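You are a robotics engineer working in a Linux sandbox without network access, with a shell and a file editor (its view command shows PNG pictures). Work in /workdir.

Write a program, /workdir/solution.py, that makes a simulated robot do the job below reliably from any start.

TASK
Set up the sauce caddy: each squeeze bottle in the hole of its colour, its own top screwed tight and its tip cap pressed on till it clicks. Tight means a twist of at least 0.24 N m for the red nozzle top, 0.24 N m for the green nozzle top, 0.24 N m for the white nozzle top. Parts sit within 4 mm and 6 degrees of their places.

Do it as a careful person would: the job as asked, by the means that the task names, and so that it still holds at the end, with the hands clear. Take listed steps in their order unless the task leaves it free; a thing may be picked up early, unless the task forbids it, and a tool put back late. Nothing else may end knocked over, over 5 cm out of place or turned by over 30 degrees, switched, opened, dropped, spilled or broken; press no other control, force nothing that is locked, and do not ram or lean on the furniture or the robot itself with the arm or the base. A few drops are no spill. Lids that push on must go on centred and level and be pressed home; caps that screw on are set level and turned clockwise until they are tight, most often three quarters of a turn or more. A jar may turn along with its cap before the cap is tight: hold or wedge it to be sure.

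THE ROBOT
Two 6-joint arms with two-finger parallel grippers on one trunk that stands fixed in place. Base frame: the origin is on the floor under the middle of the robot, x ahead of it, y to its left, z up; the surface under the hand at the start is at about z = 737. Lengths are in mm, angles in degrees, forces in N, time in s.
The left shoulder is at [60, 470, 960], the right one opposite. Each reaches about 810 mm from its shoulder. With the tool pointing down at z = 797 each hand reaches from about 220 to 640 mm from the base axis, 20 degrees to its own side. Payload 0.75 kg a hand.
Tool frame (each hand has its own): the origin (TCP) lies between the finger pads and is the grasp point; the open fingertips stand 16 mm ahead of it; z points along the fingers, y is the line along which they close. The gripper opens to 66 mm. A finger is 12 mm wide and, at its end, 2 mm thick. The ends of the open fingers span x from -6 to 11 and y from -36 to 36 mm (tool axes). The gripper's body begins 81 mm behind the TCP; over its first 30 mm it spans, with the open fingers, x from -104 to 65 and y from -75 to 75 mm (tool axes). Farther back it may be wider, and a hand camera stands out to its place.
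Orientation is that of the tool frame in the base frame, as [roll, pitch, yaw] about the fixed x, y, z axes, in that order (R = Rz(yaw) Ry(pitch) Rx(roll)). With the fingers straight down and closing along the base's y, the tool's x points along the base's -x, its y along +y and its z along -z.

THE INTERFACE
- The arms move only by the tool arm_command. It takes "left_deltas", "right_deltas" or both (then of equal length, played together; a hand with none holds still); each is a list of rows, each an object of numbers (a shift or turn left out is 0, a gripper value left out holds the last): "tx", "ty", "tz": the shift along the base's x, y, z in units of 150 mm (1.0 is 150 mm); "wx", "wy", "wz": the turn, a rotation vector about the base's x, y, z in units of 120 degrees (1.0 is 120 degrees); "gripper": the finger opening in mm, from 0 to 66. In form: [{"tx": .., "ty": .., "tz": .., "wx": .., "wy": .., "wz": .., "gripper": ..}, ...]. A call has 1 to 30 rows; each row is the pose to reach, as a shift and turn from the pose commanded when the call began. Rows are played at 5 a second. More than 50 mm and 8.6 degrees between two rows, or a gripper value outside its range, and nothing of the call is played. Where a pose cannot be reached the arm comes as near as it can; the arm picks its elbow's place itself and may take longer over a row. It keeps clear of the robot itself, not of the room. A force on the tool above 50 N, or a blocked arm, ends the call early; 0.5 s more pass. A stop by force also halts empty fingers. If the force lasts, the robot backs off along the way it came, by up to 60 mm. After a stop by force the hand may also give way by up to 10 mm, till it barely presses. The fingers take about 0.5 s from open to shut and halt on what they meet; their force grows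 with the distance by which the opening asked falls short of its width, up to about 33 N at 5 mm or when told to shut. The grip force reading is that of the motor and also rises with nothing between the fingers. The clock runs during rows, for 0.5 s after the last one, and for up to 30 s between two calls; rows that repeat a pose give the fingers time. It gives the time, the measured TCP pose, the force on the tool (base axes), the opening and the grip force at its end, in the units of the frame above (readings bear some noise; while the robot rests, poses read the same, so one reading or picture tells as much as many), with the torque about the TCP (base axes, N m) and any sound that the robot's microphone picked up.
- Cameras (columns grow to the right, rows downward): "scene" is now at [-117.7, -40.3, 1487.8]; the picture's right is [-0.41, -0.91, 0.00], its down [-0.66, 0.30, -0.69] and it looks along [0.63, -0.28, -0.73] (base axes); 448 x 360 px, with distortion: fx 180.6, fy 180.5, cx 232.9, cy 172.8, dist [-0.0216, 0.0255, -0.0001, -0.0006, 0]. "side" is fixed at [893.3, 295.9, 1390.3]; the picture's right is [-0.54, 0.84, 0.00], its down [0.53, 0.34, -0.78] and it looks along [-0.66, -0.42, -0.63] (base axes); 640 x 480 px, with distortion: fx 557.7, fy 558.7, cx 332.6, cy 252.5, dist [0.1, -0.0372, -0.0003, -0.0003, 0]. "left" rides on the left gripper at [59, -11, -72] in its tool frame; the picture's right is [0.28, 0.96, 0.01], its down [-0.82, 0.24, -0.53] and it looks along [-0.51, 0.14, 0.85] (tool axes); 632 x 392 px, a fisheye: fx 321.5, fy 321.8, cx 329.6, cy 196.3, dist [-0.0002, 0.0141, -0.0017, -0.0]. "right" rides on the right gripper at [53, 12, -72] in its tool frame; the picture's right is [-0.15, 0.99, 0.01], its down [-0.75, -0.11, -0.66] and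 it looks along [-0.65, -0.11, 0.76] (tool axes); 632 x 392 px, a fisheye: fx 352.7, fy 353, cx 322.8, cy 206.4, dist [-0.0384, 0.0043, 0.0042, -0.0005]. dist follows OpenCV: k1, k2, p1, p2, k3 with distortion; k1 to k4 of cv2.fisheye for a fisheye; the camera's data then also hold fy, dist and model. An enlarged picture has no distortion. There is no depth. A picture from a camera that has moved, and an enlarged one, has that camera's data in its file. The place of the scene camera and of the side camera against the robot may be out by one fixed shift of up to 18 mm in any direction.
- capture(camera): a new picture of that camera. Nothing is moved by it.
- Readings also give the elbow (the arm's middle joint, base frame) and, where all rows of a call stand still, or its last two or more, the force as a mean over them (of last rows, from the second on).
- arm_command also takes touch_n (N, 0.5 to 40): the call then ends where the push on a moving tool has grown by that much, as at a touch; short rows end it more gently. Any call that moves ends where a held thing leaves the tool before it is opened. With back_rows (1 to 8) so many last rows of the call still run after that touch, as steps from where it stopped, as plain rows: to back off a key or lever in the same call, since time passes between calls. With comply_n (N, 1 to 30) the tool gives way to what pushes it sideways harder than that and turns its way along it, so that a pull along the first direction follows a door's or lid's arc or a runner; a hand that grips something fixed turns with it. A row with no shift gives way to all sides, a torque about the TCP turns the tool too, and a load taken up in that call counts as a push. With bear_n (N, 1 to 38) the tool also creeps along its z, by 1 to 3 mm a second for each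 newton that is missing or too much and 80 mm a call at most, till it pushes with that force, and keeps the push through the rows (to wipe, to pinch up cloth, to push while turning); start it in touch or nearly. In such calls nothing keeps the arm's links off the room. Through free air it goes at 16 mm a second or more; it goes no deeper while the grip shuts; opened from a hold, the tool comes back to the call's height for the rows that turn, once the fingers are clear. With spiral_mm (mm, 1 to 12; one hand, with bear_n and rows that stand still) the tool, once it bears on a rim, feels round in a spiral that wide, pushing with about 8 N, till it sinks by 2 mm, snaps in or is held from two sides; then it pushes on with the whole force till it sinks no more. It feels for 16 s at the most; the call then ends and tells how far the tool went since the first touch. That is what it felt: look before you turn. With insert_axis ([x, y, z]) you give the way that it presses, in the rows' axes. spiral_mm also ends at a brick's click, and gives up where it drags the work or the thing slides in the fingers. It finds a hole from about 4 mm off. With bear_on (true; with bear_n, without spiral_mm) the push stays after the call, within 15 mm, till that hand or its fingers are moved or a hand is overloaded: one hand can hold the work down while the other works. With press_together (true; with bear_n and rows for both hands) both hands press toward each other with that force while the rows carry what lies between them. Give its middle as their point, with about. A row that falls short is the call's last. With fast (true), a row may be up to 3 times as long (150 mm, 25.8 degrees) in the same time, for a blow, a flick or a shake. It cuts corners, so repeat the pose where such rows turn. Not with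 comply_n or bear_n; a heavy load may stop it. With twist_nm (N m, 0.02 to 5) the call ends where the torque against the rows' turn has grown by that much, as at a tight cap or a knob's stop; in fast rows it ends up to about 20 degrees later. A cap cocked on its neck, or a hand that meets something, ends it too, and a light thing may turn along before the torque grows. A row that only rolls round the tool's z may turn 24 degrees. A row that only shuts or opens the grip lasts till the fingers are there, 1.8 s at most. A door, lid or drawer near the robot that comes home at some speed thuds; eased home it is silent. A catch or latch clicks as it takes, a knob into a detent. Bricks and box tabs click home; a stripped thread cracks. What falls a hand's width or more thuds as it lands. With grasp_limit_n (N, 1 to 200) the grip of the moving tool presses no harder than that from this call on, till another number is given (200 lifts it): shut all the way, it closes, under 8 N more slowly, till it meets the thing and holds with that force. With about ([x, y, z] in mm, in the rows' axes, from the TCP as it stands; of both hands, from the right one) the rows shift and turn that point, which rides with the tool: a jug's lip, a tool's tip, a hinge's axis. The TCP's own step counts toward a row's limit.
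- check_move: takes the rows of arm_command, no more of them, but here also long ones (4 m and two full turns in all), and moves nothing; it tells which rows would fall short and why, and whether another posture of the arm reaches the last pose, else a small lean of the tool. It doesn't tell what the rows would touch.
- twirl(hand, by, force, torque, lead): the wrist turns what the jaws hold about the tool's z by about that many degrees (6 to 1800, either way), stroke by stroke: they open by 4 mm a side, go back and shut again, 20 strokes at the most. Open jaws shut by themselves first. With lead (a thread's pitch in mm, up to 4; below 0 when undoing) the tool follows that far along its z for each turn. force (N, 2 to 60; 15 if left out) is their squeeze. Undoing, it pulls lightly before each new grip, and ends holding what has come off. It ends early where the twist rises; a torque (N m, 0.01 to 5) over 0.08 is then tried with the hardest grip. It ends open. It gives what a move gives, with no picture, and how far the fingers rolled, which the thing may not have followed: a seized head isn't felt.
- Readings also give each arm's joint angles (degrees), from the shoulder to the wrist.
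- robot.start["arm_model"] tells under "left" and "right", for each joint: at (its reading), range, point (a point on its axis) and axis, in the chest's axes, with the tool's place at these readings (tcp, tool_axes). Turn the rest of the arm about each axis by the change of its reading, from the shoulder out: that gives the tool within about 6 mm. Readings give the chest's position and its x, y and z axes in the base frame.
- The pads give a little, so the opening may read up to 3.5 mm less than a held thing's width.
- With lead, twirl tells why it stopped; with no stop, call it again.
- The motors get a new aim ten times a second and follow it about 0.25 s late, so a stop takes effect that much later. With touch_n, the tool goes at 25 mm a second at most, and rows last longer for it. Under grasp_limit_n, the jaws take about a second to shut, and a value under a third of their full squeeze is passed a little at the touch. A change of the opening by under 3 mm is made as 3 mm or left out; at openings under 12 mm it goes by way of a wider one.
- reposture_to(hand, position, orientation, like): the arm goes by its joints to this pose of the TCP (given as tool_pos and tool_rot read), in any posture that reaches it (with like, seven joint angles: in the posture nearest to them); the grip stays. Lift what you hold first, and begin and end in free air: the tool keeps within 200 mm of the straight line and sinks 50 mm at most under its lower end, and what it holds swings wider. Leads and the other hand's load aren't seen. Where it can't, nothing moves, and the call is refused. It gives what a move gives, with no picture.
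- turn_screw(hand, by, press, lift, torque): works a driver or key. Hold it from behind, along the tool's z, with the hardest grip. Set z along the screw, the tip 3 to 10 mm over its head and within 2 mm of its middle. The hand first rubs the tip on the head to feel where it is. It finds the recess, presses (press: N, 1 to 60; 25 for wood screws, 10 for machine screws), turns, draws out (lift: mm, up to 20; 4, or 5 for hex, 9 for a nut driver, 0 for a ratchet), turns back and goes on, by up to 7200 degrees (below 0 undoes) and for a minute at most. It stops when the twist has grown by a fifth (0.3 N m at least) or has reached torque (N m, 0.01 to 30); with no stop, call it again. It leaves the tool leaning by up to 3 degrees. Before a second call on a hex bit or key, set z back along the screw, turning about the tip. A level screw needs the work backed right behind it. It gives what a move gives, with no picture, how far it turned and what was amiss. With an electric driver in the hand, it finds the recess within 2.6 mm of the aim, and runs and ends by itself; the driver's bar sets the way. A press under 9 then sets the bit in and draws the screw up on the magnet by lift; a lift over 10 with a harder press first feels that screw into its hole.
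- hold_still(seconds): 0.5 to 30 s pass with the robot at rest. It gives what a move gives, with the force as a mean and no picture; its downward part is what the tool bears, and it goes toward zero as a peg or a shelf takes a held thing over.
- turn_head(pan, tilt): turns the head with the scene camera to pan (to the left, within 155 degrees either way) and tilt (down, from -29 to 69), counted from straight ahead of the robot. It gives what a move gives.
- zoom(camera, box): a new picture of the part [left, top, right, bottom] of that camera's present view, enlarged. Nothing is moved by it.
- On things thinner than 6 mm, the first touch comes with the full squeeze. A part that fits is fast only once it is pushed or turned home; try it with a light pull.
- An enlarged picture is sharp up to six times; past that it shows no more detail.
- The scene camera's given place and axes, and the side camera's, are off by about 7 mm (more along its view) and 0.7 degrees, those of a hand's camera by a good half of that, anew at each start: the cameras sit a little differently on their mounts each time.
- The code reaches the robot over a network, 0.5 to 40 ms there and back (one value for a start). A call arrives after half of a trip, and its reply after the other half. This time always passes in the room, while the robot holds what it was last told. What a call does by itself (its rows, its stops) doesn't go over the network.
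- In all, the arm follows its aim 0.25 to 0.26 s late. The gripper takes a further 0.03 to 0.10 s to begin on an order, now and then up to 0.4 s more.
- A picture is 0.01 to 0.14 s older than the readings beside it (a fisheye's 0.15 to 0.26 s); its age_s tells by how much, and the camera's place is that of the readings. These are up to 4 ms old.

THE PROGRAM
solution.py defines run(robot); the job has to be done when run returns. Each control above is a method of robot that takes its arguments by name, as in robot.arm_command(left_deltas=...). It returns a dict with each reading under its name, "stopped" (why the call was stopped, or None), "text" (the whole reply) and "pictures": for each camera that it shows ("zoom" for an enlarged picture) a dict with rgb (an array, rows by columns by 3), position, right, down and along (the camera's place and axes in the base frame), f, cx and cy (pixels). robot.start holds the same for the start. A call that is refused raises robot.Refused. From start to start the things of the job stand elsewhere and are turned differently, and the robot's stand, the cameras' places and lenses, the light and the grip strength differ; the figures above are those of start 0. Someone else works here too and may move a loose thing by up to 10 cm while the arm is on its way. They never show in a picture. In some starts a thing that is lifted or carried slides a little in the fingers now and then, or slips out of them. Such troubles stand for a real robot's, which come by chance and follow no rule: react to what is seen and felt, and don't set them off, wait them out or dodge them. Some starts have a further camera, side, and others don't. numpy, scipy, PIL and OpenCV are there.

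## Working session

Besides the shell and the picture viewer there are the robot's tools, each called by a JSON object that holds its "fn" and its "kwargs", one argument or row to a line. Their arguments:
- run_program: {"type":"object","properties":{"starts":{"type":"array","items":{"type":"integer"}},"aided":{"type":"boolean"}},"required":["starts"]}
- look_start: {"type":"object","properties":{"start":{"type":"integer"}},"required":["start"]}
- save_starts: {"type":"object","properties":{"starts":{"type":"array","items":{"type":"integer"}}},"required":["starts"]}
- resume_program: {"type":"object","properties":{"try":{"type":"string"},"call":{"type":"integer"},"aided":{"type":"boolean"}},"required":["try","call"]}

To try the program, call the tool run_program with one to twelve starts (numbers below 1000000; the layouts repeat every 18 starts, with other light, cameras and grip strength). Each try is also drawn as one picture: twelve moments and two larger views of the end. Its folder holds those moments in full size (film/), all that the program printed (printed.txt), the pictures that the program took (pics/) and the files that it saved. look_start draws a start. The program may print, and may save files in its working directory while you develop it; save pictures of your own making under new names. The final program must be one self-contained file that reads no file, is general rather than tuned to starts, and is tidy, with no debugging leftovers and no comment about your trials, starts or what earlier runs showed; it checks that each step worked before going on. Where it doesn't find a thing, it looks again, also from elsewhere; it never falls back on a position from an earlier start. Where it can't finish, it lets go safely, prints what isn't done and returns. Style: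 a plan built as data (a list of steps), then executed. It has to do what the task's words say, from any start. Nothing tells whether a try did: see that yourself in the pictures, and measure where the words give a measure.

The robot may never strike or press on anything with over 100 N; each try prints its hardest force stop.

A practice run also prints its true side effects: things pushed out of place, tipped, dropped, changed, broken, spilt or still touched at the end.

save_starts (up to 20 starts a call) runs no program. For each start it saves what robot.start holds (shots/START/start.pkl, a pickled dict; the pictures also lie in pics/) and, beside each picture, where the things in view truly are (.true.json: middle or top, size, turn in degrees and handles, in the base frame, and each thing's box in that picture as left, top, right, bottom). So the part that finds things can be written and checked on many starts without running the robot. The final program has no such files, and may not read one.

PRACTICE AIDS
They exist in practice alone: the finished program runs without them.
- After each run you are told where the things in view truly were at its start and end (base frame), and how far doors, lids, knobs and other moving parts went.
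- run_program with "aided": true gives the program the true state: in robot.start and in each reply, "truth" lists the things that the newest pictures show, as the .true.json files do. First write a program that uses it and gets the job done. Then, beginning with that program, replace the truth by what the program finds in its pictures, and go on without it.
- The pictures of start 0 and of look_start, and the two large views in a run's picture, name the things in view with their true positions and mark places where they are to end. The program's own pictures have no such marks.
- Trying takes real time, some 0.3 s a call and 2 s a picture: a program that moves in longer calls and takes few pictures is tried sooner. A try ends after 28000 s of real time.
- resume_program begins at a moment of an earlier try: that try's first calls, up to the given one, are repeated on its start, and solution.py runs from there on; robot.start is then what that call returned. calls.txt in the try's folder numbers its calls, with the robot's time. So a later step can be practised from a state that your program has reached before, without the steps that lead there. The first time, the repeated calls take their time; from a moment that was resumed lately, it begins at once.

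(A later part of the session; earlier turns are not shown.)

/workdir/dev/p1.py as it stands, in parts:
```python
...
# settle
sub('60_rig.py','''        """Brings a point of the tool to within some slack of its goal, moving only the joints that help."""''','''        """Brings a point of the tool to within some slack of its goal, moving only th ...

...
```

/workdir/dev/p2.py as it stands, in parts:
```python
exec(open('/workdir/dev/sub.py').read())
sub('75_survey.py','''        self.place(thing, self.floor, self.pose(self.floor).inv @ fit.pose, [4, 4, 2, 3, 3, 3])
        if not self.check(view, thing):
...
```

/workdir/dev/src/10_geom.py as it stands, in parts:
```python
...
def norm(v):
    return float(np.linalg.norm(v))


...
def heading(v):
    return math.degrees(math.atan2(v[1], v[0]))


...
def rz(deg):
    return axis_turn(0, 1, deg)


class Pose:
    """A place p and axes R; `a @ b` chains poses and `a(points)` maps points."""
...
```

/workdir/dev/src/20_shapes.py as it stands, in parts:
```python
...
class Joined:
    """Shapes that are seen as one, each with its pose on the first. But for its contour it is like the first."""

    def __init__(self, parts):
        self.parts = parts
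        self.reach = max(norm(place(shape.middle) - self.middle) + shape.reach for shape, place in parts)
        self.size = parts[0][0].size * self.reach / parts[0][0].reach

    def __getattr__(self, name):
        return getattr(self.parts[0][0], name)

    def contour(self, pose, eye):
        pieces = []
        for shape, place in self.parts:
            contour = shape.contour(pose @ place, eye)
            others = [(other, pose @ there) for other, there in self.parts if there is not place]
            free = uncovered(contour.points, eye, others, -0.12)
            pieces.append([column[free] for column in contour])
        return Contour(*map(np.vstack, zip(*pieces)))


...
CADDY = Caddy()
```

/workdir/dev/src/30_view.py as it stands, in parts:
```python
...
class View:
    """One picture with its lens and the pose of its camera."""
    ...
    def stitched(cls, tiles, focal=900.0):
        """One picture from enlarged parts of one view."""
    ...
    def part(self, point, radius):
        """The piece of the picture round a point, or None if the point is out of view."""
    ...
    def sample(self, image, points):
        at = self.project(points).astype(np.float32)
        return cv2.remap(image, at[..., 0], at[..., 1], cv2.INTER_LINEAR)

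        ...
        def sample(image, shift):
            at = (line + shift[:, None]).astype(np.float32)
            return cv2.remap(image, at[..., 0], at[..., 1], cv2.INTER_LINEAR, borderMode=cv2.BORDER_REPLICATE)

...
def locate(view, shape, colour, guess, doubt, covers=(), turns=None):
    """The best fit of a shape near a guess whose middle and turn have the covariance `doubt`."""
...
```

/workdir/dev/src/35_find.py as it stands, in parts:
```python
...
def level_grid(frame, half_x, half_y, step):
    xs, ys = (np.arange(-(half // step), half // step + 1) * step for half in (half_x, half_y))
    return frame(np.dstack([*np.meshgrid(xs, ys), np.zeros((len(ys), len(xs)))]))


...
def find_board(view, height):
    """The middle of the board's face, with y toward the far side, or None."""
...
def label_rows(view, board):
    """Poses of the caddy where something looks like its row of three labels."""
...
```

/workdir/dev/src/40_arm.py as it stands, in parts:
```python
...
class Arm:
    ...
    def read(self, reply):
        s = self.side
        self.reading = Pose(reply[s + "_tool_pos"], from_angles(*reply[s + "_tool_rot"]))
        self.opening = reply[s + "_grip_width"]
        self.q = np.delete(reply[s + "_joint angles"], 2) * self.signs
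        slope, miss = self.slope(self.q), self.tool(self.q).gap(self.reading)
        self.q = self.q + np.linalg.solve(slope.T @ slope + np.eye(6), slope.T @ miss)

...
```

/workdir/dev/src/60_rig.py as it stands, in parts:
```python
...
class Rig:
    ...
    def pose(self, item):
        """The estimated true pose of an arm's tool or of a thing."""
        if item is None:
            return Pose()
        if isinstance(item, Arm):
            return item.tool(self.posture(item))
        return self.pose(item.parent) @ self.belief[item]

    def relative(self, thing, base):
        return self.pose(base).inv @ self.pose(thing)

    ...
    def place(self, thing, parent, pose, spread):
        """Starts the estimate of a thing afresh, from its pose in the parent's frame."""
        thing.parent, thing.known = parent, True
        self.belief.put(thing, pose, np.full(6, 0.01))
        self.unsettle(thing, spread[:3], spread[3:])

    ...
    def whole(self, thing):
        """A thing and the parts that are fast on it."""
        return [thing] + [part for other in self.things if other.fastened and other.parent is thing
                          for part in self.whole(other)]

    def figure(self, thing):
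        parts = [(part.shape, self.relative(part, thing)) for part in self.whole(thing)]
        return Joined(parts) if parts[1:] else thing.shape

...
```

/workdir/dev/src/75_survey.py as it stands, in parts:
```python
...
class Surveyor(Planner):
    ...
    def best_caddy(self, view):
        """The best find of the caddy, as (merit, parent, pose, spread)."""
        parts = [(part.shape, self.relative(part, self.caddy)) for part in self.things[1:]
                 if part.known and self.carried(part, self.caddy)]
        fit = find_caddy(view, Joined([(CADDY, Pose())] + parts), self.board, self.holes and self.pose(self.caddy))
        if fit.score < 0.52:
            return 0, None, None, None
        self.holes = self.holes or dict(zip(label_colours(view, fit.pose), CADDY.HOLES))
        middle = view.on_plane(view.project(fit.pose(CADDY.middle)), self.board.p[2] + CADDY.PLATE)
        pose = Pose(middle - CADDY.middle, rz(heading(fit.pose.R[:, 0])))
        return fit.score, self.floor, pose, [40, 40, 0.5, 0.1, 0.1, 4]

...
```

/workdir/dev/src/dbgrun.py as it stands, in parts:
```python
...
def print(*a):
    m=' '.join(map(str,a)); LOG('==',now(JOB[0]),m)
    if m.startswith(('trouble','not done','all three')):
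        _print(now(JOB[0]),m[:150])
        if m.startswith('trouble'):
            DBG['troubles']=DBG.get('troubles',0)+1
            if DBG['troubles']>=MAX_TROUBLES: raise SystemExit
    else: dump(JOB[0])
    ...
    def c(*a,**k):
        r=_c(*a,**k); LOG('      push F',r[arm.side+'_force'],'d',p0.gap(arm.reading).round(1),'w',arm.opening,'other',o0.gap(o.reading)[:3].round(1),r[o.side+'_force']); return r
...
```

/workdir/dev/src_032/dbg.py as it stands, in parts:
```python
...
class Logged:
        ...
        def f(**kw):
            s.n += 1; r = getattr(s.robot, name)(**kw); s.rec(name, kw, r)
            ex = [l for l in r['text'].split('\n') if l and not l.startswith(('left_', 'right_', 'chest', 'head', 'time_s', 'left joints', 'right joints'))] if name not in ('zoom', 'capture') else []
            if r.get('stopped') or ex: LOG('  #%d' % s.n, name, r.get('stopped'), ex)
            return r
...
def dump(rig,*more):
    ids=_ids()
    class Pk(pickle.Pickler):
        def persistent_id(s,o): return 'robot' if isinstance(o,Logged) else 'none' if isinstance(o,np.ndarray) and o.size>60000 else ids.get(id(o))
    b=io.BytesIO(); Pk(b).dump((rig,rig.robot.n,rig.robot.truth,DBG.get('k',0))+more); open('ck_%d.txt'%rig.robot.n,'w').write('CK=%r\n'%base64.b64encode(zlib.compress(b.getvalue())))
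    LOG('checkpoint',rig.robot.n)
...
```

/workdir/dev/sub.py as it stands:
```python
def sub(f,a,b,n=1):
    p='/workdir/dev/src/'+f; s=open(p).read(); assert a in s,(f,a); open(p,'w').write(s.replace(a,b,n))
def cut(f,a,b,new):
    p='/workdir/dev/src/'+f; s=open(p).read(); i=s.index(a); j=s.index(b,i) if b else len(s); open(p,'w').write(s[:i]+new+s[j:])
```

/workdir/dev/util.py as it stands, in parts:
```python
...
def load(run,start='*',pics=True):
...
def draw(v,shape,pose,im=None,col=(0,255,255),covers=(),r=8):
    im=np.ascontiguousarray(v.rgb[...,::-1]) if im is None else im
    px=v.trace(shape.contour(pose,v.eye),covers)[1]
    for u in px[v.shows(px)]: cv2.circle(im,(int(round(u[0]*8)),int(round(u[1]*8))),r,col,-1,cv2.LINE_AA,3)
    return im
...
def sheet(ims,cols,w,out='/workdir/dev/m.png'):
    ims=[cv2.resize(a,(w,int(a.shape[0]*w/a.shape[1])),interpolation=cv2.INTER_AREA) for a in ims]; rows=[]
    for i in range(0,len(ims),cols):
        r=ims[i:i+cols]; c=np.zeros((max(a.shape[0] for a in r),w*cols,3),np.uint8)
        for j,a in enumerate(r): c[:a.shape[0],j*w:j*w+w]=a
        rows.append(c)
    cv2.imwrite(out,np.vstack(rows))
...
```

{"fn": "run_program", "kwargs": {
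  "starts": [0,2,5,6,7,10,11,13,15,16],
  "aided": true
}}

```text
start 0: the program ran to its end; ended at 10 s after 10 calls; force stops 0; side effects: none; picture: runs/033_start0/film.png
truly, at the start (base frame, mm): wooden sauce caddy middle [468.0, -115.0, 780.0], turned -99.0 degrees; red squeeze bottle middle [530.0, 109.0, 813.0], turned -104.0 degrees; green squeeze bottle middle [370.0, 162.0, 813.0], turned -96.0 degrees; white squeeze bottle middle [612.0, 82.0, 813.0], turned 138.0 degrees; red nozzle top middle [350.0, -72.0, 770.0], turned -143.0 degrees; red tip cap middle [408.0, -294.0, 754.0], turned 54.0 degrees; green nozzle top middle [391.0, -493.0, 770.0], turned -129.0 degrees; green tip cap middle [321.0, -468.0, 754.0], turned 103.0 degrees; white nozzle top middle [266.0, -218.0, 770.0], turned 95.0 degrees; white tip cap middle [297.0, -342.0, 754.0], turned 141.0 degrees; yellow drying board middle [415.0, -99.0, 742.0], turned -104.0 degrees; sauce caddy leaflet middle [680.0, -240.0, 869.0], turned -104.0 degrees
truly, at the end (base frame, mm): wooden sauce caddy middle [468.0, -115.0, 780.0], turned -99.0 degrees; red squeeze bottle middle [530.0, 109.0, 813.0], turned -104.0 degrees; green squeeze bottle middle [370.0, 162.0, 813.0], turned -96.0 degrees; white squeeze bottle middle [612.0, 82.0, 813.0], turned 138.0 degrees; red nozzle top middle [350.0, -72.0, 770.0], turned -143.0 degrees; red tip cap middle [408.0, -294.0, 754.0], turned 54.0 degrees; green nozzle top middle [391.0, -493.0, 770.0], turned -129.0 degrees; green tip cap middle [321.0, -468.0, 754.0], turned 103.0 degrees; white nozzle top middle [266.0, -218.0, 770.0], turned 95.0 degrees; white tip cap middle [297.0, -342.0, 754.0], turned 141.0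 degrees
 928, in relative
    return self.pose(base).inv @ self.pose(thing)
           ~~~~~~~~~^^^^^^
  File "solution.py", line 925, in pose
    return self.pose(item.parent) @ self.belief[item]
                                    ~~~~~~~~~~~^^^^^^
  File "solution.py", line 792, in __getitem__
    return self.values[key]
           ~~~~~~~~~~~^^^^^
KeyError: <<run_path>.Thing object at 0x7f716f3439d0>

start 2: the program ran to its end; ended at 10 s after 10 calls; force stops 0; side effects: none; picture: runs/033_start2/film.png
truly, at the start (base frame, mm): wooden sauce caddy middle [522.0, 67.0, 792.0], turned -75.0 degrees; red squeeze bottle middle [306.0, 217.0, 825.0], turned -26.0 degrees; green squeeze bottle middle [317.0, 90.0, 825.0], turned -19.0 degrees; white squeeze bottle middle [512.0, 408.0, 825.0], turned 81.0 degrees; red nozzle top middle [360.0, -93.0, 782.0], turned 86.0 degrees; red tip cap middle [370.0, -283.0, 766.0], turned -129.0 degrees; green nozzle top middle [355.0, -16.0, 782.0], turned 112.0 degrees; green tip cap middle [550.0, -124.0, 766.0], turned 104.0 degrees; white nozzle top middle [567.0, -294.0, 782.0], turned 47.0 degrees; white tip cap middle [578.0, -162.0, 766.0], turned 96.0 degrees; yellow drying board middle [447.0, 93.0, 754.0], turned -87.0 degrees
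truly, at the end (base frame, mm): wooden sauce caddy middle [522.0, 67.0, 792.0], turned -75.0 degrees; red squeeze bottle middle [306.0, 217.0, 825.0], turned -26.0 degrees; green squeeze bottle middle [317.0, 90.0, 825.0], turned -19.0 degrees; white squeeze bottle middle [512.0, 408.0, 825.0], turned 81.0 degrees; red nozzle top middle [360.0, -93.0, 782.0], turned 86.0 degrees; red tip cap middle [370.0, -283.0, 766.0], turned -129.0 degrees; green nozzle top middle [355.0, -16.0, 782.0], turned 112.0 degrees; green tip cap middle [550.0, -124.0, 766.0], turned 104.0 degrees; white nozzle top middle [567.0, -294.0, 782.0], turned 47.0 degrees; white tip cap middle [578.0, -162.0, 766.0], turned 96.0 degrees
 928, in relative
    return self.pose(base).inv @ self.pose(thing)
           ~~~~~~~~~^^^^^^
  File "solution.py", line 925, in pose
    return self.pose(item.parent) @ self.belief[item]
                                    ~~~~~~~~~~~^^^^^^
  File "solution.py", line 792, in __getitem__
    return self.values[key]
           ~~~~~~~~~~~^^^^^
KeyError: <<run_path>.Thing object at 0x7fbfae1239d0>

start 5: the program ran to its end; ended at 10 s after 10 calls; force stops 0; side effects: none; picture: runs/033_start5/film.png
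truly, at the start (base frame, mm): wooden sauce caddy middle [537.0, 62.0, 782.0], turned -58.0 degrees; red squeeze bottle middle [509.0, 282.0, 815.0], turned 155.0 degrees; green squeeze bottle middle [312.0, 218.0, 815.0], turned -120.0 degrees; white squeeze bottle middle [368.0, 137.0, 815.0], turned 25.0 degrees; red nozzle top middle [420.0, -152.0, 772.0], turned 1.0 degrees; red tip cap middle [358.0, -44.0, 756.0], turned 167.0 degrees; green nozzle top middle [508.0, -262.0, 772.0], turned -116.0 degrees; green tip cap middle [687.0, -239.0, 756.0], turned -105.0 degrees; white nozzle top middle [407.0, 46.0, 772.0], turned -170.0 degrees; white tip cap middle [672.0, -205.0, 756.0], turned -139.0 degrees; yellow drying board middle [486.0, 52.0, 744.0], turned -77.0 degrees
truly, at the end (base frame, mm): wooden sauce caddy middle [537.0, 62.0, 782.0], turned -58.0 degrees; red squeeze bottle middle [509.0, 282.0, 815.0], turned 155.0 degrees; green squeeze bottle middle [312.0, 218.0, 815.0], turned -120.0 degrees; white squeeze bottle middle [368.0, 137.0, 815.0], turned 25.0 degrees; red nozzle top middle [420.0, -152.0, 772.0], turned 1.0 degrees; red tip cap middle [358.0, -44.0, 756.0], turned 167.0 degrees; green nozzle top middle [508.0, -262.0, 772.0], turned -116.0 degrees; green tip cap middle [687.0, -239.0, 756.0], turned -105.0 degrees; white nozzle top middle [407.0, 46.0, 772.0], turned -170.0 degrees; white tip cap middle [672.0, -205.0, 756.0], turned -139.0 degrees
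 928, in relative
    return self.pose(base).inv @ self.pose(thing)
           ~~~~~~~~~^^^^^^
  File "solution.py", line 925, in pose
    return self.pose(item.parent) @ self.belief[item]
                                    ~~~~~~~~~~~^^^^^^
  File "solution.py", line 792, in __getitem__
    return self.values[key]
           ~~~~~~~~~~~^^^^^
KeyError: <<run_path>.Thing object at 0x7f87b6d3b9d0>

start 6: the program ran to its end; ended at 10 s after 10 calls; force stops 0; side effects: none; picture: runs/033_start6/film.png
truly, at the start (base frame, mm): wooden sauce caddy middle [485.0, 50.0, 784.0], turned -70.0 degrees; red squeeze bottle middle [299.0, 123.0, 817.0], turned 175.0 degrees; green squeeze bottle middle [342.0, -80.0, 817.0], turned -143.0 degrees; white squeeze bottle middle [274.0, 412.0, 817.0], turned 65.0 degrees; red nozzle top middle [479.0, -282.0, 774.0], turned -71.0 degrees; red tip cap middle [629.0, -244.0, 758.0], turned 51.0 degrees; green nozzle top middle [432.0, -89.0, 774.0], turned 12.0 degrees; green tip cap middle [349.0, -172.0, 758.0], turned -15.0 degrees; white nozzle top middle [592.0, -132.0, 774.0], turned 101.0 degrees; white tip cap middle [426.0, -216.0, 758.0], turned -129.0 degrees; yellow drying board middle [416.0, 52.0, 746.0], turned -75.0 degrees; sauce caddy leaflet middle [701.0, 201.0, 873.0], turned -87.0 degrees
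truly, at the end (base frame, mm): wooden sauce caddy middle [485.0, 50.0, 784.0], turned -70.0 degrees; red squeeze bottle middle [299.0, 123.0, 817.0], turned 175.0 degrees; green squeeze bottle middle [342.0, -80.0, 817.0], turned -143.0 degrees; white squeeze bottle middle [274.0, 412.0, 817.0], turned 65.0 degrees; red nozzle top middle [479.0, -282.0, 774.0], turned -71.0 degrees; red tip cap middle [629.0, -244.0, 758.0], turned 51.0 degrees; green nozzle top middle [432.0, -89.0, 774.0], turned 12.0 degrees; green tip cap middle [349.0, -172.0, 758.0], turned -15.0 degrees; white nozzle top middle [592.0, -132.0, 774.0], turned 101.0 degrees; white tip cap middle [426.0, -216.0, 758.0], turned -129.0 degrees
 928, in relative
    return self.pose(base).inv @ self.pose(thing)
           ~~~~~~~~~^^^^^^
  File "solution.py", line 925, in pose
    return self.pose(item.parent) @ self.belief[item]
                                    ~~~~~~~~~~~^^^^^^
  File "solution.py", line 792, in __getitem__
    return self.values[key]
           ~~~~~~~~~~~^^^^^
KeyError: <<run_path>.Thing object at 0x7f3afeb3b9d0>

start 7: the program ran to its end; ended at 10 s after 10 calls; force stops 0; side effects: none; picture: runs/033_start7/film.png
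truly, at the start (base frame, mm): wooden sauce caddy middle [497.0, 43.0, 782.0], turned -80.0 degrees; red squeeze bottle middle [363.0, 416.0, 815.0], turned -75.0 degrees; green squeeze bottle middle [333.0, 11.0, 815.0], turned -134.0 degrees; white squeeze bottle middle [520.0, 305.0, 815.0], turned -142.0 degrees; red nozzle top middle [365.0, -299.0, 773.0], turned -152.0 degrees; red tip cap middle [491.0, -291.0, 756.0], turned 58.0 degrees; green nozzle top middle [316.0, -156.0, 773.0], turned 159.0 degrees; green tip cap middle [347.0, -238.0, 756.0], turned 55.0 degrees; white nozzle top middle [292.0, 110.0, 773.0], turned -8.0 degrees; white tip cap middle [544.0, -191.0, 756.0], turned 102.0 degrees; yellow drying board middle [422.0, 47.0, 744.0], turned -86.0 degrees
truly, at the end (base frame, mm): wooden sauce caddy middle [497.0, 43.0, 782.0], turned -80.0 degrees; red squeeze bottle middle [363.0, 416.0, 815.0], turned -75.0 degrees; green squeeze bottle middle [333.0, 11.0, 815.0], turned -134.0 degrees; white squeeze bottle middle [520.0, 305.0, 815.0], turned -142.0 degrees; red nozzle top middle [365.0, -299.0, 773.0], turned -152.0 degrees; red tip cap middle [491.0, -291.0, 756.0], turned 58.0 degrees; green nozzle top middle [316.0, -156.0, 773.0], turned 159.0 degrees; green tip cap middle [347.0, -238.0, 756.0], turned 55.0 degrees; white nozzle top middle [292.0, 110.0, 773.0], turned -8.0 degrees; white tip cap middle [544.0, -191.0, 756.0], turned 102.0 degrees
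 928, in relative
    return self.pose(base).inv @ self.pose(thing)
           ~~~~~~~~~^^^^^^
  File "solution.py", line 925, in pose
    return self.pose(item.parent) @ self.belief[item]
                                    ~~~~~~~~~~~^^^^^^
  File "solution.py", line 792, in __getitem__
    return self.values[key]
           ~~~~~~~~~~~^^^^^
KeyError: <<run_path>.Thing object at 0x7f66d1d3b9d0>

start 10: the program ran to its end; ended at 10 s after 10 calls; force stops 0; side effects: none; picture: runs/033_start10/film.png
truly, at the start (base frame, mm): wooden sauce caddy middle [545.0, -32.0, 781.0], turned -92.0 degrees; red squeeze bottle middle [576.0, 306.0, 814.0], turned -24.0 degrees; green squeeze bottle middle [534.0, 192.0, 814.0], turned -145.0 degrees; white squeeze bottle middle [385.0, 124.0, 814.0], turned -20.0 degrees; red nozzle top middle [303.0, -308.0, 771.0], turned -36.0 degrees; red tip cap middle [505.0, -436.0, 755.0], turned -83.0 degrees; green nozzle top middle [546.0, -281.0, 771.0], turned 18.0 degrees; green tip cap middle [406.0, -312.0, 755.0], turned -121.0 degrees; white nozzle top middle [357.0, -52.0, 771.0], turned -111.0 degrees; white tip cap middle [369.0, -116.0, 755.0], turned -145.0 degrees; yellow drying board middle [480.0, -31.0, 743.0], turned -100.0 degrees; sauce caddy leaflet middle [778.0, -193.0, 870.0], turned -90.0 degrees
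truly, at the end (base frame, mm): wooden sauce caddy middle [545.0, -32.0, 781.0], turned -92.0 degrees; red squeeze bottle middle [576.0, 306.0, 814.0], turned -24.0 degrees; green squeeze bottle middle [534.0, 192.0, 814.0], turned -145.0 degrees; white squeeze bottle middle [385.0, 124.0, 814.0], turned -20.0 degrees; red nozzle top middle [303.0, -308.0, 771.0], turned -36.0 degrees; red tip cap middle [505.0, -436.0, 755.0], turned -83.0 degrees; green nozzle top middle [546.0, -281.0, 771.0], turned 18.0 degrees; green tip cap middle [406.0, -312.0, 755.0], turned -121.0 degrees; white nozzle top middle [357.0, -52.0, 771.0], turned -111.0 degrees; white tip cap middle [369.0, -116.0, 755.0], turned -145.0 degrees
 928, in relative
    return self.pose(base).inv @ self.pose(thing)
           ~~~~~~~~~^^^^^^
  File "solution.py", line 925, in pose
    return self.pose(item.parent) @ self.belief[item]
                                    ~~~~~~~~~~~^^^^^^
  File "solution.py", line 792, in __getitem__
    return self.values[key]
           ~~~~~~~~~~~^^^^^
KeyError: <<run_path>.Thing object at 0x7f2bea6df9d0>

start 11: the program ran to its end; ended at 9 s after 10 calls; force stops 0; side effects: none; picture: runs/033_start11/film.png
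truly, at the start (base frame, mm): wooden sauce caddy middle [562.0, -38.0, 779.0], turned -96.0 degrees; red squeeze bottle middle [374.0, 87.0, 812.0], turned 147.0 degrees; green squeeze bottle middle [406.0, 160.0, 812.0], turned 125.0 degrees; white squeeze bottle middle [477.0, 296.0, 812.0], turned 144.0 degrees; red nozzle top middle [334.0, -162.0, 770.0], turned 139.0 degrees; red tip cap middle [548.0, -398.0, 753.0], turned 22.0 degrees; green nozzle top middle [404.0, -304.0, 770.0], turned 176.0 degrees; green tip cap middle [464.0, -294.0, 753.0], turned 162.0 degrees; white nozzle top middle [373.0, -6.0, 770.0], turned -129.0 degrees; white tip cap middle [383.0, -395.0, 753.0], turned 56.0 degrees; yellow drying board middle [476.0, -43.0, 741.0], turned -95.0 degrees
truly, at the end (base frame, mm): wooden sauce caddy middle [562.0, -38.0, 779.0], turned -96.0 degrees; red squeeze bottle middle [374.0, 87.0, 812.0], turned 147.0 degrees; green squeeze bottle middle [406.0, 160.0, 812.0], turned 125.0 degrees; white squeeze bottle middle [477.0, 296.0, 812.0], turned 144.0 degrees; red nozzle top middle [334.0, -162.0, 770.0], turned 139.0 degrees; red tip cap middle [548.0, -398.0, 753.0], turned 22.0 degrees; green nozzle top middle [404.0, -304.0, 770.0], turned 176.0 degrees; green tip cap middle [464.0, -294.0, 753.0], turned 162.0 degrees; white nozzle top middle [373.0, -6.0, 770.0], turned -129.0 degrees; white tip cap middle [383.0, -395.0, 753.0], turned 56.0 degrees
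 928, in relative
    return self.pose(base).inv @ self.pose(thing)
           ~~~~~~~~~^^^^^^
  File "solution.py", line 925, in pose
    return self.pose(item.parent) @ self.belief[item]
                                    ~~~~~~~~~~~^^^^^^
  File "solution.py", line 792, in __getitem__
    return self.values[key]
           ~~~~~~~~~~~^^^^^
KeyError: <<run_path>.Thing object at 0x7f303c4679d0>

start 13: the program ran to its end; ended at 10 s after 10 calls; force stops 0; side effects: none; picture: runs/033_start13/film.png
truly, at the start (base frame, mm): wooden sauce caddy middle [557.0, 0.0, 776.0], turned -109.0 degrees; red squeeze bottle middle [646.0, 223.0, 809.0], turned 160.0 degrees; green squeeze bottle middle [356.0, 38.0, 809.0], turned 29.0 degrees; white squeeze bottle middle [401.0, 334.0, 809.0], turned 166.0 degrees; red nozzle top middle [471.0, -223.0, 767.0], turned -167.0 degrees; red tip cap middle [470.0, -304.0, 750.0], turned 33.0 degrees; green nozzle top middle [552.0, -376.0, 767.0], turned 168.0 degrees; white nozzle top middle [366.0, -84.0, 767.0], turned -44.0 degrees; white tip cap middle [513.0, -313.0, 750.0], turned -133.0 degrees; yellow drying board middle [486.0, 15.0, 738.0], turned -98.0 degrees
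truly, at the end (base frame, mm): wooden sauce caddy middle [557.0, 0.0, 776.0], turned -109.0 degrees; red squeeze bottle middle [646.0, 223.0, 809.0], turned 160.0 degrees; green squeeze bottle middle [356.0, 38.0, 809.0], turned 29.0 degrees; white squeeze bottle middle [401.0, 334.0, 809.0], turned 166.0 degrees; red nozzle top middle [471.0, -223.0, 767.0], turned -167.0 degrees; red tip cap middle [470.0, -304.0, 750.0], turned 33.0 degrees; green nozzle top middle [552.0, -376.0, 767.0], turned 168.0 degrees; white nozzle top middle [366.0, -84.0, 767.0], turned -44.0 degrees; white tip cap middle [513.0, -313.0, 750.0], turned -133.0 degrees
 928, in relative
    return self.pose(base).inv @ self.pose(thing)
           ~~~~~~~~~^^^^^^
  File "solution.py", line 925, in pose
    return self.pose(item.parent) @ self.belief[item]
                                    ~~~~~~~~~~~^^^^^^
  File "solution.py", line 792, in __getitem__
    return self.values[key]
           ~~~~~~~~~~~^^^^^
KeyError: <<run_path>.Thing object at 0x7fd8da2679d0>

start 15: the program ran to its end; ended at 10 s after 10 calls; force stops 0; side effects: none; picture: runs/033_start15/film.png
truly, at the start (base frame, mm): wooden sauce caddy middle [512.0, -155.0, 782.0], turned -98.0 degrees; red squeeze bottle middle [480.0, 181.0, 815.0], turned -6.0 degrees; green squeeze bottle middle [575.0, 83.0, 815.0], turned 66.0 degrees; white squeeze bottle middle [372.0, 118.0, 815.0], turned 128.0 degrees; red nozzle top middle [257.0, -399.0, 773.0], turned -101.0 degrees; red tip cap middle [495.0, -424.0, 756.0], turned 32.0 degrees; green nozzle top middle [328.0, -43.0, 773.0], turned 7.0 degrees; green tip cap middle [394.0, -286.0, 756.0], turned -31.0 degrees; white nozzle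 top middle [334.0, -172.0, 773.0], turned -137.0 degrees; white tip cap middle [243.0, -336.0, 756.0], turned -109.0 degrees; yellow drying board middle [428.0, -117.0, 744.0], turned -102.0 degrees; sauce caddy leaflet middle [691.0, -230.0, 872.0], turned -101.0 degrees
truly, at the end (base frame, mm): wooden sauce caddy middle [512.0, -155.0, 782.0], turned -98.0 degrees; red squeeze bottle middle [480.0, 181.0, 815.0], turned -6.0 degrees; green squeeze bottle middle [575.0, 83.0, 815.0], turned 66.0 degrees; white squeeze bottle middle [372.0, 118.0, 815.0], turned 128.0 degrees; red nozzle top middle [257.0, -399.0, 773.0], turned -101.0 degrees; red tip cap middle [495.0, -424.0, 756.0], turned 32.0 degrees; green nozzle top middle [328.0, -43.0, 773.0], turned 7.0 degrees; green tip cap middle [394.0, -286.0, 756.0], turned -31.0 degrees; white nozzle top middle [334.0, -172.0, 773.0], turned -137.0 degrees; white tip cap middle [243.0, -336.0, 756.0], turned -109.0 degrees
 928, in relative
    return self.pose(base).inv @ self.pose(thing)
           ~~~~~~~~~^^^^^^
  File "solution.py", line 925, in pose
    return self.pose(item.parent) @ self.belief[item]
                                    ~~~~~~~~~~~^^^^^^
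  File "solution.py", line 792, in __getitem__
    return self.values[key]
           ~~~~~~~~~~~^^^^^
KeyError: <<run_path>.Thing object at 0x7f3c3d9439d0>

start 16: the program ran to its end; ended at 10 s after 10 calls; force stops 0; side effects: none; picture: runs/033_start16/film.png
truly, at the start (base frame, mm): wooden sauce caddy middle [493.0, 62.0, 779.0], turned -71.0 degrees; red squeeze bottle middle [309.0, 399.0, 812.0], turned 23.0 degrees; green squeeze bottle middle [293.0, 238.0, 812.0], turned 177.0 degrees; white squeeze bottle middle [323.0, 154.0, 812.0], turned 154.0 degrees; red nozzle top middle [528.0, -222.0, 770.0], turned -157.0 degrees; red tip cap middle [315.0, -94.0, 753.0], turned -28.0 degrees; green nozzle top middle [328.0, 59.0, 770.0], turned -70.0 degrees; green tip cap middle [581.0, -290.0, 753.0], turned 167.0 degrees; white nozzle top middle [552.0, -145.0, 770.0], turned -144.0 degrees; white tip cap middle [624.0, -195.0, 743.0], turned -148.0 degrees; yellow drying board middle [434.0, 76.0, 741.0], turned -86.0 degrees
truly, at the end (base frame, mm): wooden sauce caddy middle [493.0, 62.0, 779.0], turned -71.0 degrees; red squeeze bottle middle [309.0, 399.0, 812.0], turned 23.0 degrees; green squeeze bottle middle [293.0, 238.0, 812.0], turned 177.0 degrees; white squeeze bottle middle [323.0, 154.0, 812.0], turned 154.0 degrees; red nozzle top middle [528.0, -222.0, 770.0], turned -157.0 degrees; red tip cap middle [315.0, -94.0, 753.0], turned -28.0 degrees; green nozzle top middle [328.0, 59.0, 770.0], turned -70.0 degrees; green tip cap middle [581.0, -290.0, 753.0], turned 167.0 degrees; white nozzle top middle [552.0, -145.0, 770.0], turned -144.0 degrees; white tip cap middle [624.0, -195.0, 743.0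], turned -148.0 degrees
 928, in relative
    return self.pose(base).inv @ self.pose(thing)
           ~~~~~~~~~^^^^^^
  File "solution.py", line 925, in pose
    return self.pose(item.parent) @ self.belief[item]
                                    ~~~~~~~~~~~^^^^^^
  File "solution.py", line 792, in __getitem__
    return self.values[key]
           ~~~~~~~~~~~^^^^^
KeyError: <<run_path>.Thing object at 0x7f0827d3b9d0>
```

```bash
cd /workdir && python3 - <<'E'
exec(open('/workdir/dev/sub.py').read())
sub('60_rig.py','''        parts = [(part.shape, self.relative(part, thing)) for part in self.whole(thing)]
        return Joined(parts) if parts[1:] else thing.shape''','''        parts = [(part.shape, self.relative(part, thing)) for part in self.whole(thing)[1:]]
        return Joined(thing.shape, parts) if parts else thing.shape''')
sub('20_shapes.py','''    """Shapes that are seen as one, each with its pose on the first. But for its contour it is like the first."""

    def __init__(self, parts):
        self.parts = parts
        self.reach = max(norm(place(shape.middle) - self.middle) + shape.reach for shape, place in parts)
        self.size = parts[0][0].size * self.reach / parts[0][0].reach

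    def __getattr__(self, name):
        return getattr(self.parts[0][0], name)
''','''    """A shape with parts on it, each a (shape, pose), seen as one. But for its contour it is like the bare shape."""

    def __init__(self, bare, parts):
        self.bare, self.parts = bare, [(bare, Pose())] + parts
        self.reach = max(norm(place(shape.middle) - bare.middle) + shape.reach for shape, place in self.parts)
        self.size = bare.size * self.reach / bare.reach

    def __getattr__(self, name):
        return getattr(self.bare, name)
''')
sub('75_survey.py','Joined([(CADDY, Pose())] + parts)','Joined(CADDY, parts)')
E
dev/build.sh dbg; for s in 6 16 13; do python3 dev/replay.py 33 $s; grep "seek ->" /tmp/replay/log.txt | sed "s/.*seek -> //; s/'face of the board', array//" | tr -s ' ' | cut -c1-90; done; tail -5 /tmp/bash_jobs.1000/379d9f313a88/stdout | tail -2 | cut -c1-200
```

```text
2435 solution.py
caddy 0.80 (([499., 53., 800.]), 'err [14.2 2.6 -2. ] tilt 0/0.1')
red bottle 0.68 (([313., 123., 812.]), 'err [14.5 0.2 -5.4] tilt 0/0.5')
green bottle 0.68 (([355., -81., 812.]), 'err [12.9 -0.9 -4.9] tilt 0/0.3')
white bottle 0.58 (([285., 415., 813.]), 'err [11. 2.6 -4.2] tilt 0/0.1')
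red top 0.74 (([ 491., -283., 770.]), 'err [12.1 -1. -3.5] tilt 0/0.1')
green top 0.10 False
white top 0.45 (([ 604., -132., 771.]), 'err [11.9 -0.3 -3.5] tilt 0/0.1')
red cap 0.64 (([ 641., -244., 754.]), 'err [12.5 -0.3 -4. ] tilt 90/90.0')
green cap 0.80 (([ 360., -173., 754.]), 'err [11.5 -1. -4. ] tilt 90/90.0')
white cap 0.53 (([ 438., -216., 754.]), 'err [12.1 -0.4 -4.2] tilt 90/89.7')
caddy 0.85 (([498., 50., 798.]), 'err [ 5.1 -12.1 1.3] tilt 0/0.0')
red bottle 0.68 (([311., 389., 810.]), 'err [ 2.1 -9.6 -1.7] tilt 0/0.3')
green bottle 0.47 (([294., 227., 812.]), 'err [ 1.2 -11.2 -0.2] tilt 0/0.3')
white bottle 0.62 (([323., 142., 812.]), 'err [ 0.5 -12.3 -0.1] tilt 0/0.6')
red top 0.77 (([ 530., -234., 770.]), 'err [ 2.5 -12.4 0.5] tilt 0/0.1')
green top 0.80 (([328., 46., 771.]), 'err [ -0.3 -12.7 0.6] tilt 0/0.1')
white top 0.35 (([ 554., -157., 770.]), 'err [ 2. -11.9 0.5] tilt 0/0.0')
red cap 0.58 (([ 317., -108., 754.]), 'err [ 1.8 -13.9 1. ] tilt 90/90.0')
green cap 0.80 (([ 582., -303., 754.]), 'err [ 1.4 -12.7 1. ] tilt 90/89.9')
white cap 0.23 (([612., -97., 744.]), 'err [-12.5 97.7 1. ] tilt 90/90.0')
caddy 0.00 False
red bottle 0.71 (([637., 225., 810.]), 'err [-8.9 1.8 0.7] tilt 0/0.4')
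green bottle 0.53 (([344., 38., 813.]), 'err [-11.5 0.2 3.5] tilt 0/0.1')
white bottle 0.64 (([389., 336., 812.]), 'err [-11.6 2.1 3.1] tilt 0/0.3')
red top 0.74 (([ 457., -225., 770.]), 'err [-14. -2.1 3.4] tilt 0/0.0')
green top 0.73 (([ 538., -378., 771.]), 'err [-13.7 -2.3 3.8] tilt 0/0.2')
white top 0.59 (([353., -85., 770.]), 'err [-13.2 -0.8 3.5] tilt 0/0.1')
red cap 0.63 (([ 458., -306., 753.]), 'err [-12.2 -1.9 3.2] tilt 90/89.5')
green cap 0.60 (([ 529., -194., 754.]), '')
white cap 0.59 (([ 498., -316., 754.]), 'err [-15.4 -2.5 3.7] tilt 90/89.8')
16  cpu 137s robot 968s calls [534, 8] | shift red cap | shift white bottle | shift green top | all three bottles stand in the caddy, closed and capped
17  cpu 176s robot 919s calls [532, 12] | shift white bottle | shift red top | shift red cap | all three bottles stand in the caddy, closed and capped
```

```bash
cd /workdir && cat > /tmp/a.py <<'E'
exec(open('/workdir/dev/util.py').read())
L=load(33,13); tiles=[View(r['pictures']['zoom']) for n,kw,r in L if n=='zoom']; v=View.stitched(tiles)
b=find_board(v,747); print(b.p,heading(b.R[:,0]))
im=None
for g in label_rows(v,b):
    p=v.part(g(CADDY.middle),200); f=locate(p,CADDY,None,g,np.diag([25,25,100,.3,.3,9]),turns=rz([0,-2,2,-4,4])); print(g.p,heading(g.R[:,0]),f.score,f.pose.p,heading(f.pose.R[:,0])); im=draw(v,CADDY,g,im) if im is None else im
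cv2.imwrite('dev/m.png',im)
E
python3 /tmp/a.py
```

```text
[469.95  11.95 747.  ] -98.0
[ 427.06 -303.64  746.3 ] 119.99999999999999 0.14685768046862507 [ 427.62 -306.28  759.29] 121.8997100141988
[ 490.8  -266.84  746.3 ] -59.99999999999999 0.18769673690548427 [ 492.04 -270.81  743.99] -59.15735573177302
[ 423.51 -297.44  746.3 ] 116.00000000000001 0.15107612823397973 [ 425.82 -296.17  752.45] 114.29456682890033
[ 489.66 -265.18  746.3 ] -64.0 0.17029666357422155 [ 486.81 -267.52  751.44] -63.846036488079434
[ 428.15 -295.53  746.3 ] 112.0 0.14924479481122285 [ 428.53 -297.37  749.6 ] 113.96561724681416
[ 496.39 -267.96  746.3 ] -68.0 0.16704803159036066 [ 498.11 -269.03  746.89] -66.33525040668185
[ 432.91 -302.7   746.3 ] 124.0 0.14270255271354365 [ 431.35 -301.27  748.12] 121.9044114678003
[ 493.93 -261.54  746.3 ] -55.99999999999999 0.1714870656653861 [ 496.98 -262.61  749.24] -56.57817191252102
```

View /workdir/dev/m.png

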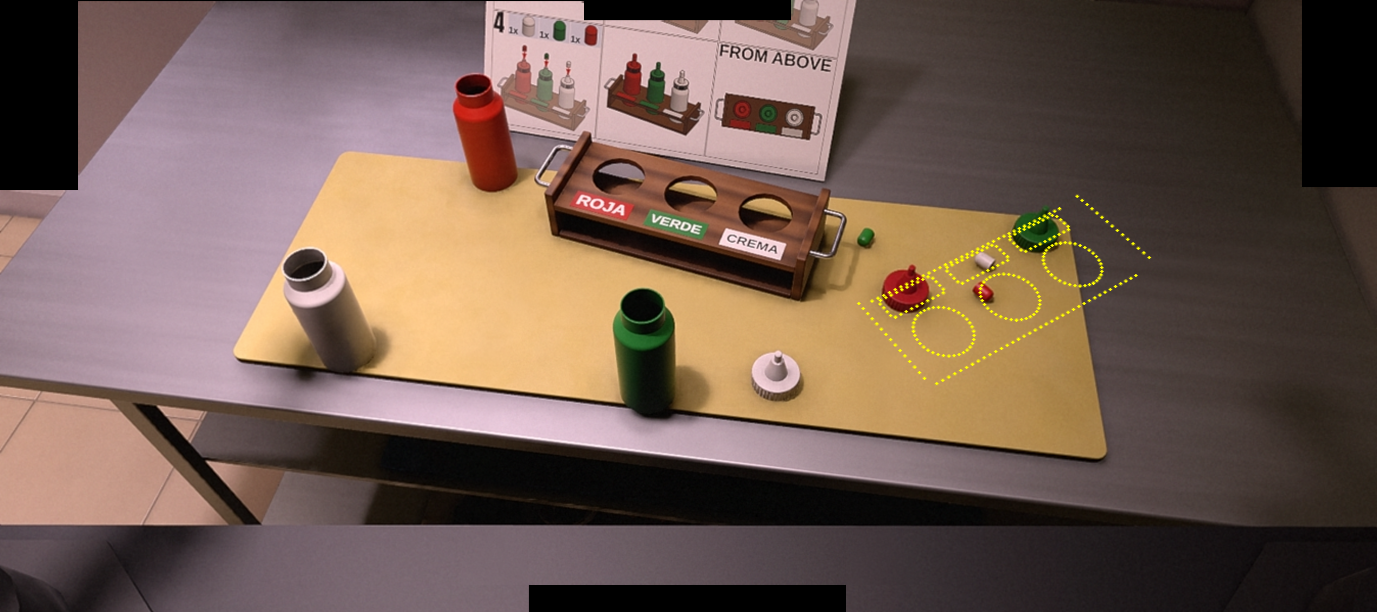

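```bash
cd /workdir && cat > dev/pan.py <<'E'
"""collects first panoramas with truth into dev/pans.pkl"""
exec(open('/workdir/dev/util.py').read())
P=pickle.load(open('/workdir/dev/pans.pkl','rb')) if os.path.exists('/workdir/dev/pans.pkl') else {}
for d in sorted(glob.glob('/workdir/runs/*_start*')):
    S=int(d.split('start')[-1])
    if S in P or int(d.split('/')[-1][:3])<23 or not os.path.exists(d+'/log.pkl'): continue
    f=open(d+'/log.pkl','rb'); tiles=[]; T={}; st=None; cap=None
    try:
        while len(tiles)<6:
            n,kw,r=pickle.load(f); T.update({t['name']:t for t in r.get('truth') or []}); st=st or r
            if n=='capture' and kw['camera']=='scene': cap=r['pictures']['scene']
            if n=='turn_head': tiles=[]; th=r
            if n=='zoom' and kw['camera']=='scene': tiles.append(r['pictures']['zoom'])
    except EOFError: continue
    if T and 'left' in st['pictures']: P[S]=dict(tiles=tiles,truth=T,start=st,cap=cap,turn=th,d=d)
pickle.dump(P,open('/workdir/dev/pans.pkl','wb')); print({k:v['d'][14:17] for k,v in P.items()})
E
python3 dev/pan.py; cat > /tmp/a.py <<'E'
exec(open('/workdir/dev/util.py').read())
P=pickle.load(open('dev/pans.pkl','rb')); ims=[]
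for S,p in sorted(P.items()):
    v=View.stitched([View(dict(t,rgb=cv2.imdecode(t['rgb'],1)[...,::-1].copy())) for t in p['tiles']])
    t=p['truth']['wooden sauce caddy']; g=Pose(np.array(t['centre'])-[0,0,33],rz(t['yaw'])); pt=v.part(g(CADDY.middle),230); f=locate(pt,CADDY,None,g,np.diag([100,100,100,.3,.3,1]))
    def col(P,a,b,q=50): c=np.log(v.sample(v.rgb,level_grid(f.pose@Pose(P),a,b,2)).reshape(-1,3)+6.); c=c[np.argsort(c.sum(1))][int(len(c)*(q-15)/100):int(len(c)*(q+15)/100)].mean(0); return '%5.2f %5.2f %3.1f'%(c[0]-c[1],c[1]-c[2],c[1])
    print('%2d %.2f'%(S,f.score),'| R',col(CADDY.LABELS[0],28,9,30),'| G',col(CADDY.LABELS[1],28,9,30),'| W',col(CADDY.LABELS[2],28,9,70),'| wood',col([41,15,51],8,25))
    ims.append(v.part(g(CADDY.middle)-[90,0,0],330).rgb[...,::-1])
sheet(ims,7,220)
E
python3 /tmp/a.py
```

```text
{20: '023', 22: '023', 23: '023', 24: '023', 26: '023', 27: '023', 30: '023', 31: '023', 32: '023', 33: '023', 34: '023', 35: '023', 10: '025', 11: '028', 0: '029', 1: '029', 2: '029', 5: '029', 7: '029', 12: '032', 14: '032', 16: '032', 17: '032', 3: '032', 4: '032', 6: '032', 8: '032', 9: '032', 13: '033', 15: '033'}
 0 0.84 | R  0.96 -0.02 4.4 | G -0.48  0.61 5.0 | W  0.02  0.02 5.5 | wood  0.42  0.35 4.7
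 1 0.85 | R  0.86  0.25 4.6 | G -0.52  0.56 5.2 | W  0.01  0.01 5.6 | wood  0.35  0.49 4.8
 2 0.81 | R  0.73  0.20 4.7 | G -0.53  0.59 5.2 | W  0.00  0.06 5.6 | wood  0.31  0.53 4.8
 3 0.82 | R  0.94  0.23 4.2 | G -0.49  0.54 4.9 | W  0.03  0.05 5.4 | wood  0.37  0.43 4.5
 4 0.82 | R  0.55  0.09 4.8 | G -0.36  0.45 5.2 | W -0.05  0.03 5.5 | wood  0.30  0.34 4.9
 5 0.81 | R  0.95  0.20 4.4 | G -0.68  0.48 5.0 | W  0.02 -0.04 5.5 | wood  0.41  0.55 4.6
 6 0.80 | R  0.98 -0.13 4.3 | G -0.51  0.58 4.8 | W  0.04 -0.01 5.3 | wood  0.45  0.27 4.4
 7 0.77 | R  0.50  0.05 5.0 | G -0.46  0.46 5.4 | W  0.00  0.00 5.6 | wood  0.41  0.41 5.0
 8 0.85 | R  0.93  0.27 4.4 | G -0.68  0.57 5.0 | W -0.00  0.02 5.5 | wood  0.36  0.59 4.6
 9 0.78 | R  0.76  0.12 4.5 | G -0.48  0.36 5.1 | W -0.02  0.00 5.5 | wood  0.21  0.25 4.9
10 0.80 | R  0.90  0.26 4.3 | G -0.55  0.58 4.9 | W  0.01  0.05 5.4 | wood  0.38  0.56 4.5
11 0.81 | R  0.74  0.13 4.7 | G -0.41  0.60 5.1 | W  0.03  0.08 5.5 | wood  0.43  0.52 4.7
12 0.82 | R  0.75  0.22 4.6 | G -0.49  0.61 5.2 | W -0.03  0.05 5.5 | wood  0.38  0.56 4.8
13 0.78 | R  0.78 -0.00 4.6 | G -0.33  0.37 4.9 | W  0.13 -0.02 5.4 | wood  0.47  0.31 4.5
14 0.81 | R  1.02  0.39 4.3 | G -0.79  0.63 5.2 | W -0.06  0.01 5.5 | wood  0.26  0.55 4.9
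15 0.85 | R  0.77  0.22 4.5 | G -0.50  0.58 4.9 | W  0.01  0.05 5.5 | wood  0.33  0.45 4.7
16 0.85 | R  1.16  0.39 4.2 | G -0.59  0.85 4.9 | W  0.10  0.16 5.4 | wood  0.52  0.75 4.5
17 0.82 | R  0.50  0.01 5.0 | G -0.49  0.53 5.2 | W  0.00  0.00 5.6 | wood  0.36  0.35 4.9
20 0.85 | R  1.05  0.11 4.4 | G -0.84  0.67 5.1 | W -0.00 -0.00 5.5 | wood  0.34  0.49 4.7
22 0.84 | R  0.53  0.21 4.8 | G -0.38  0.45 5.3 | W -0.06  0.05 5.5 | wood  0.24  0.39 5.0
23 0.78 | R  0.78  0.17 4.7 | G -0.59  0.63 5.2 | W  0.00  0.02 5.6 | wood  0.41  0.63 4.8
24 0.84 | R  1.04 -0.04 4.4 | G -0.63  0.83 5.2 | W  0.00  0.03 5.6 | wood  0.48  0.45 4.7
26 0.79 | R  0.81  0.12 4.7 | G -0.50  0.66 5.2 | W  0.00  0.01 5.6 | wood  0.46  0.55 4.8
27 0.79 | R  1.04  0.32 4.3 | G -0.48  0.46 5.1 | W  0.01  0.01 5.5 | wood  0.33  0.33 5.0
30 0.80 | R  0.62  0.21 4.9 | G -0.40  0.45 5.4 | W  0.00  0.00 5.6 | wood  0.42  0.51 5.0
31 0.81 | R  1.13 -0.01 4.2 | G -0.71  0.67 5.0 | W  0.02 -0.01 5.5 | wood  0.45  0.46 4.6
32 0.78 | R  0.82  0.11 4.4 | G -0.46  0.45 5.0 | W -0.00 -0.02 5.5 | wood  0.35  0.40 4.8
33 0.83 | R  0.85  0.42 4.4 | G -0.61  0.68 4.9 | W  0.00  0.15 5.4 | wood  0.39  0.80 4.4
34 0.81 | R  0.83  0.13 4.5 | G -0.68  0.45 5.1 | W -0.04 -0.01 5.5 | wood  0.30  0.43 4.7
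35 0.85 | R  0.83  0.10 4.5 | G -0.61  0.70 5.0 | W  0.01  0.06 5.5 | wood  0.39  0.49 4.6
```

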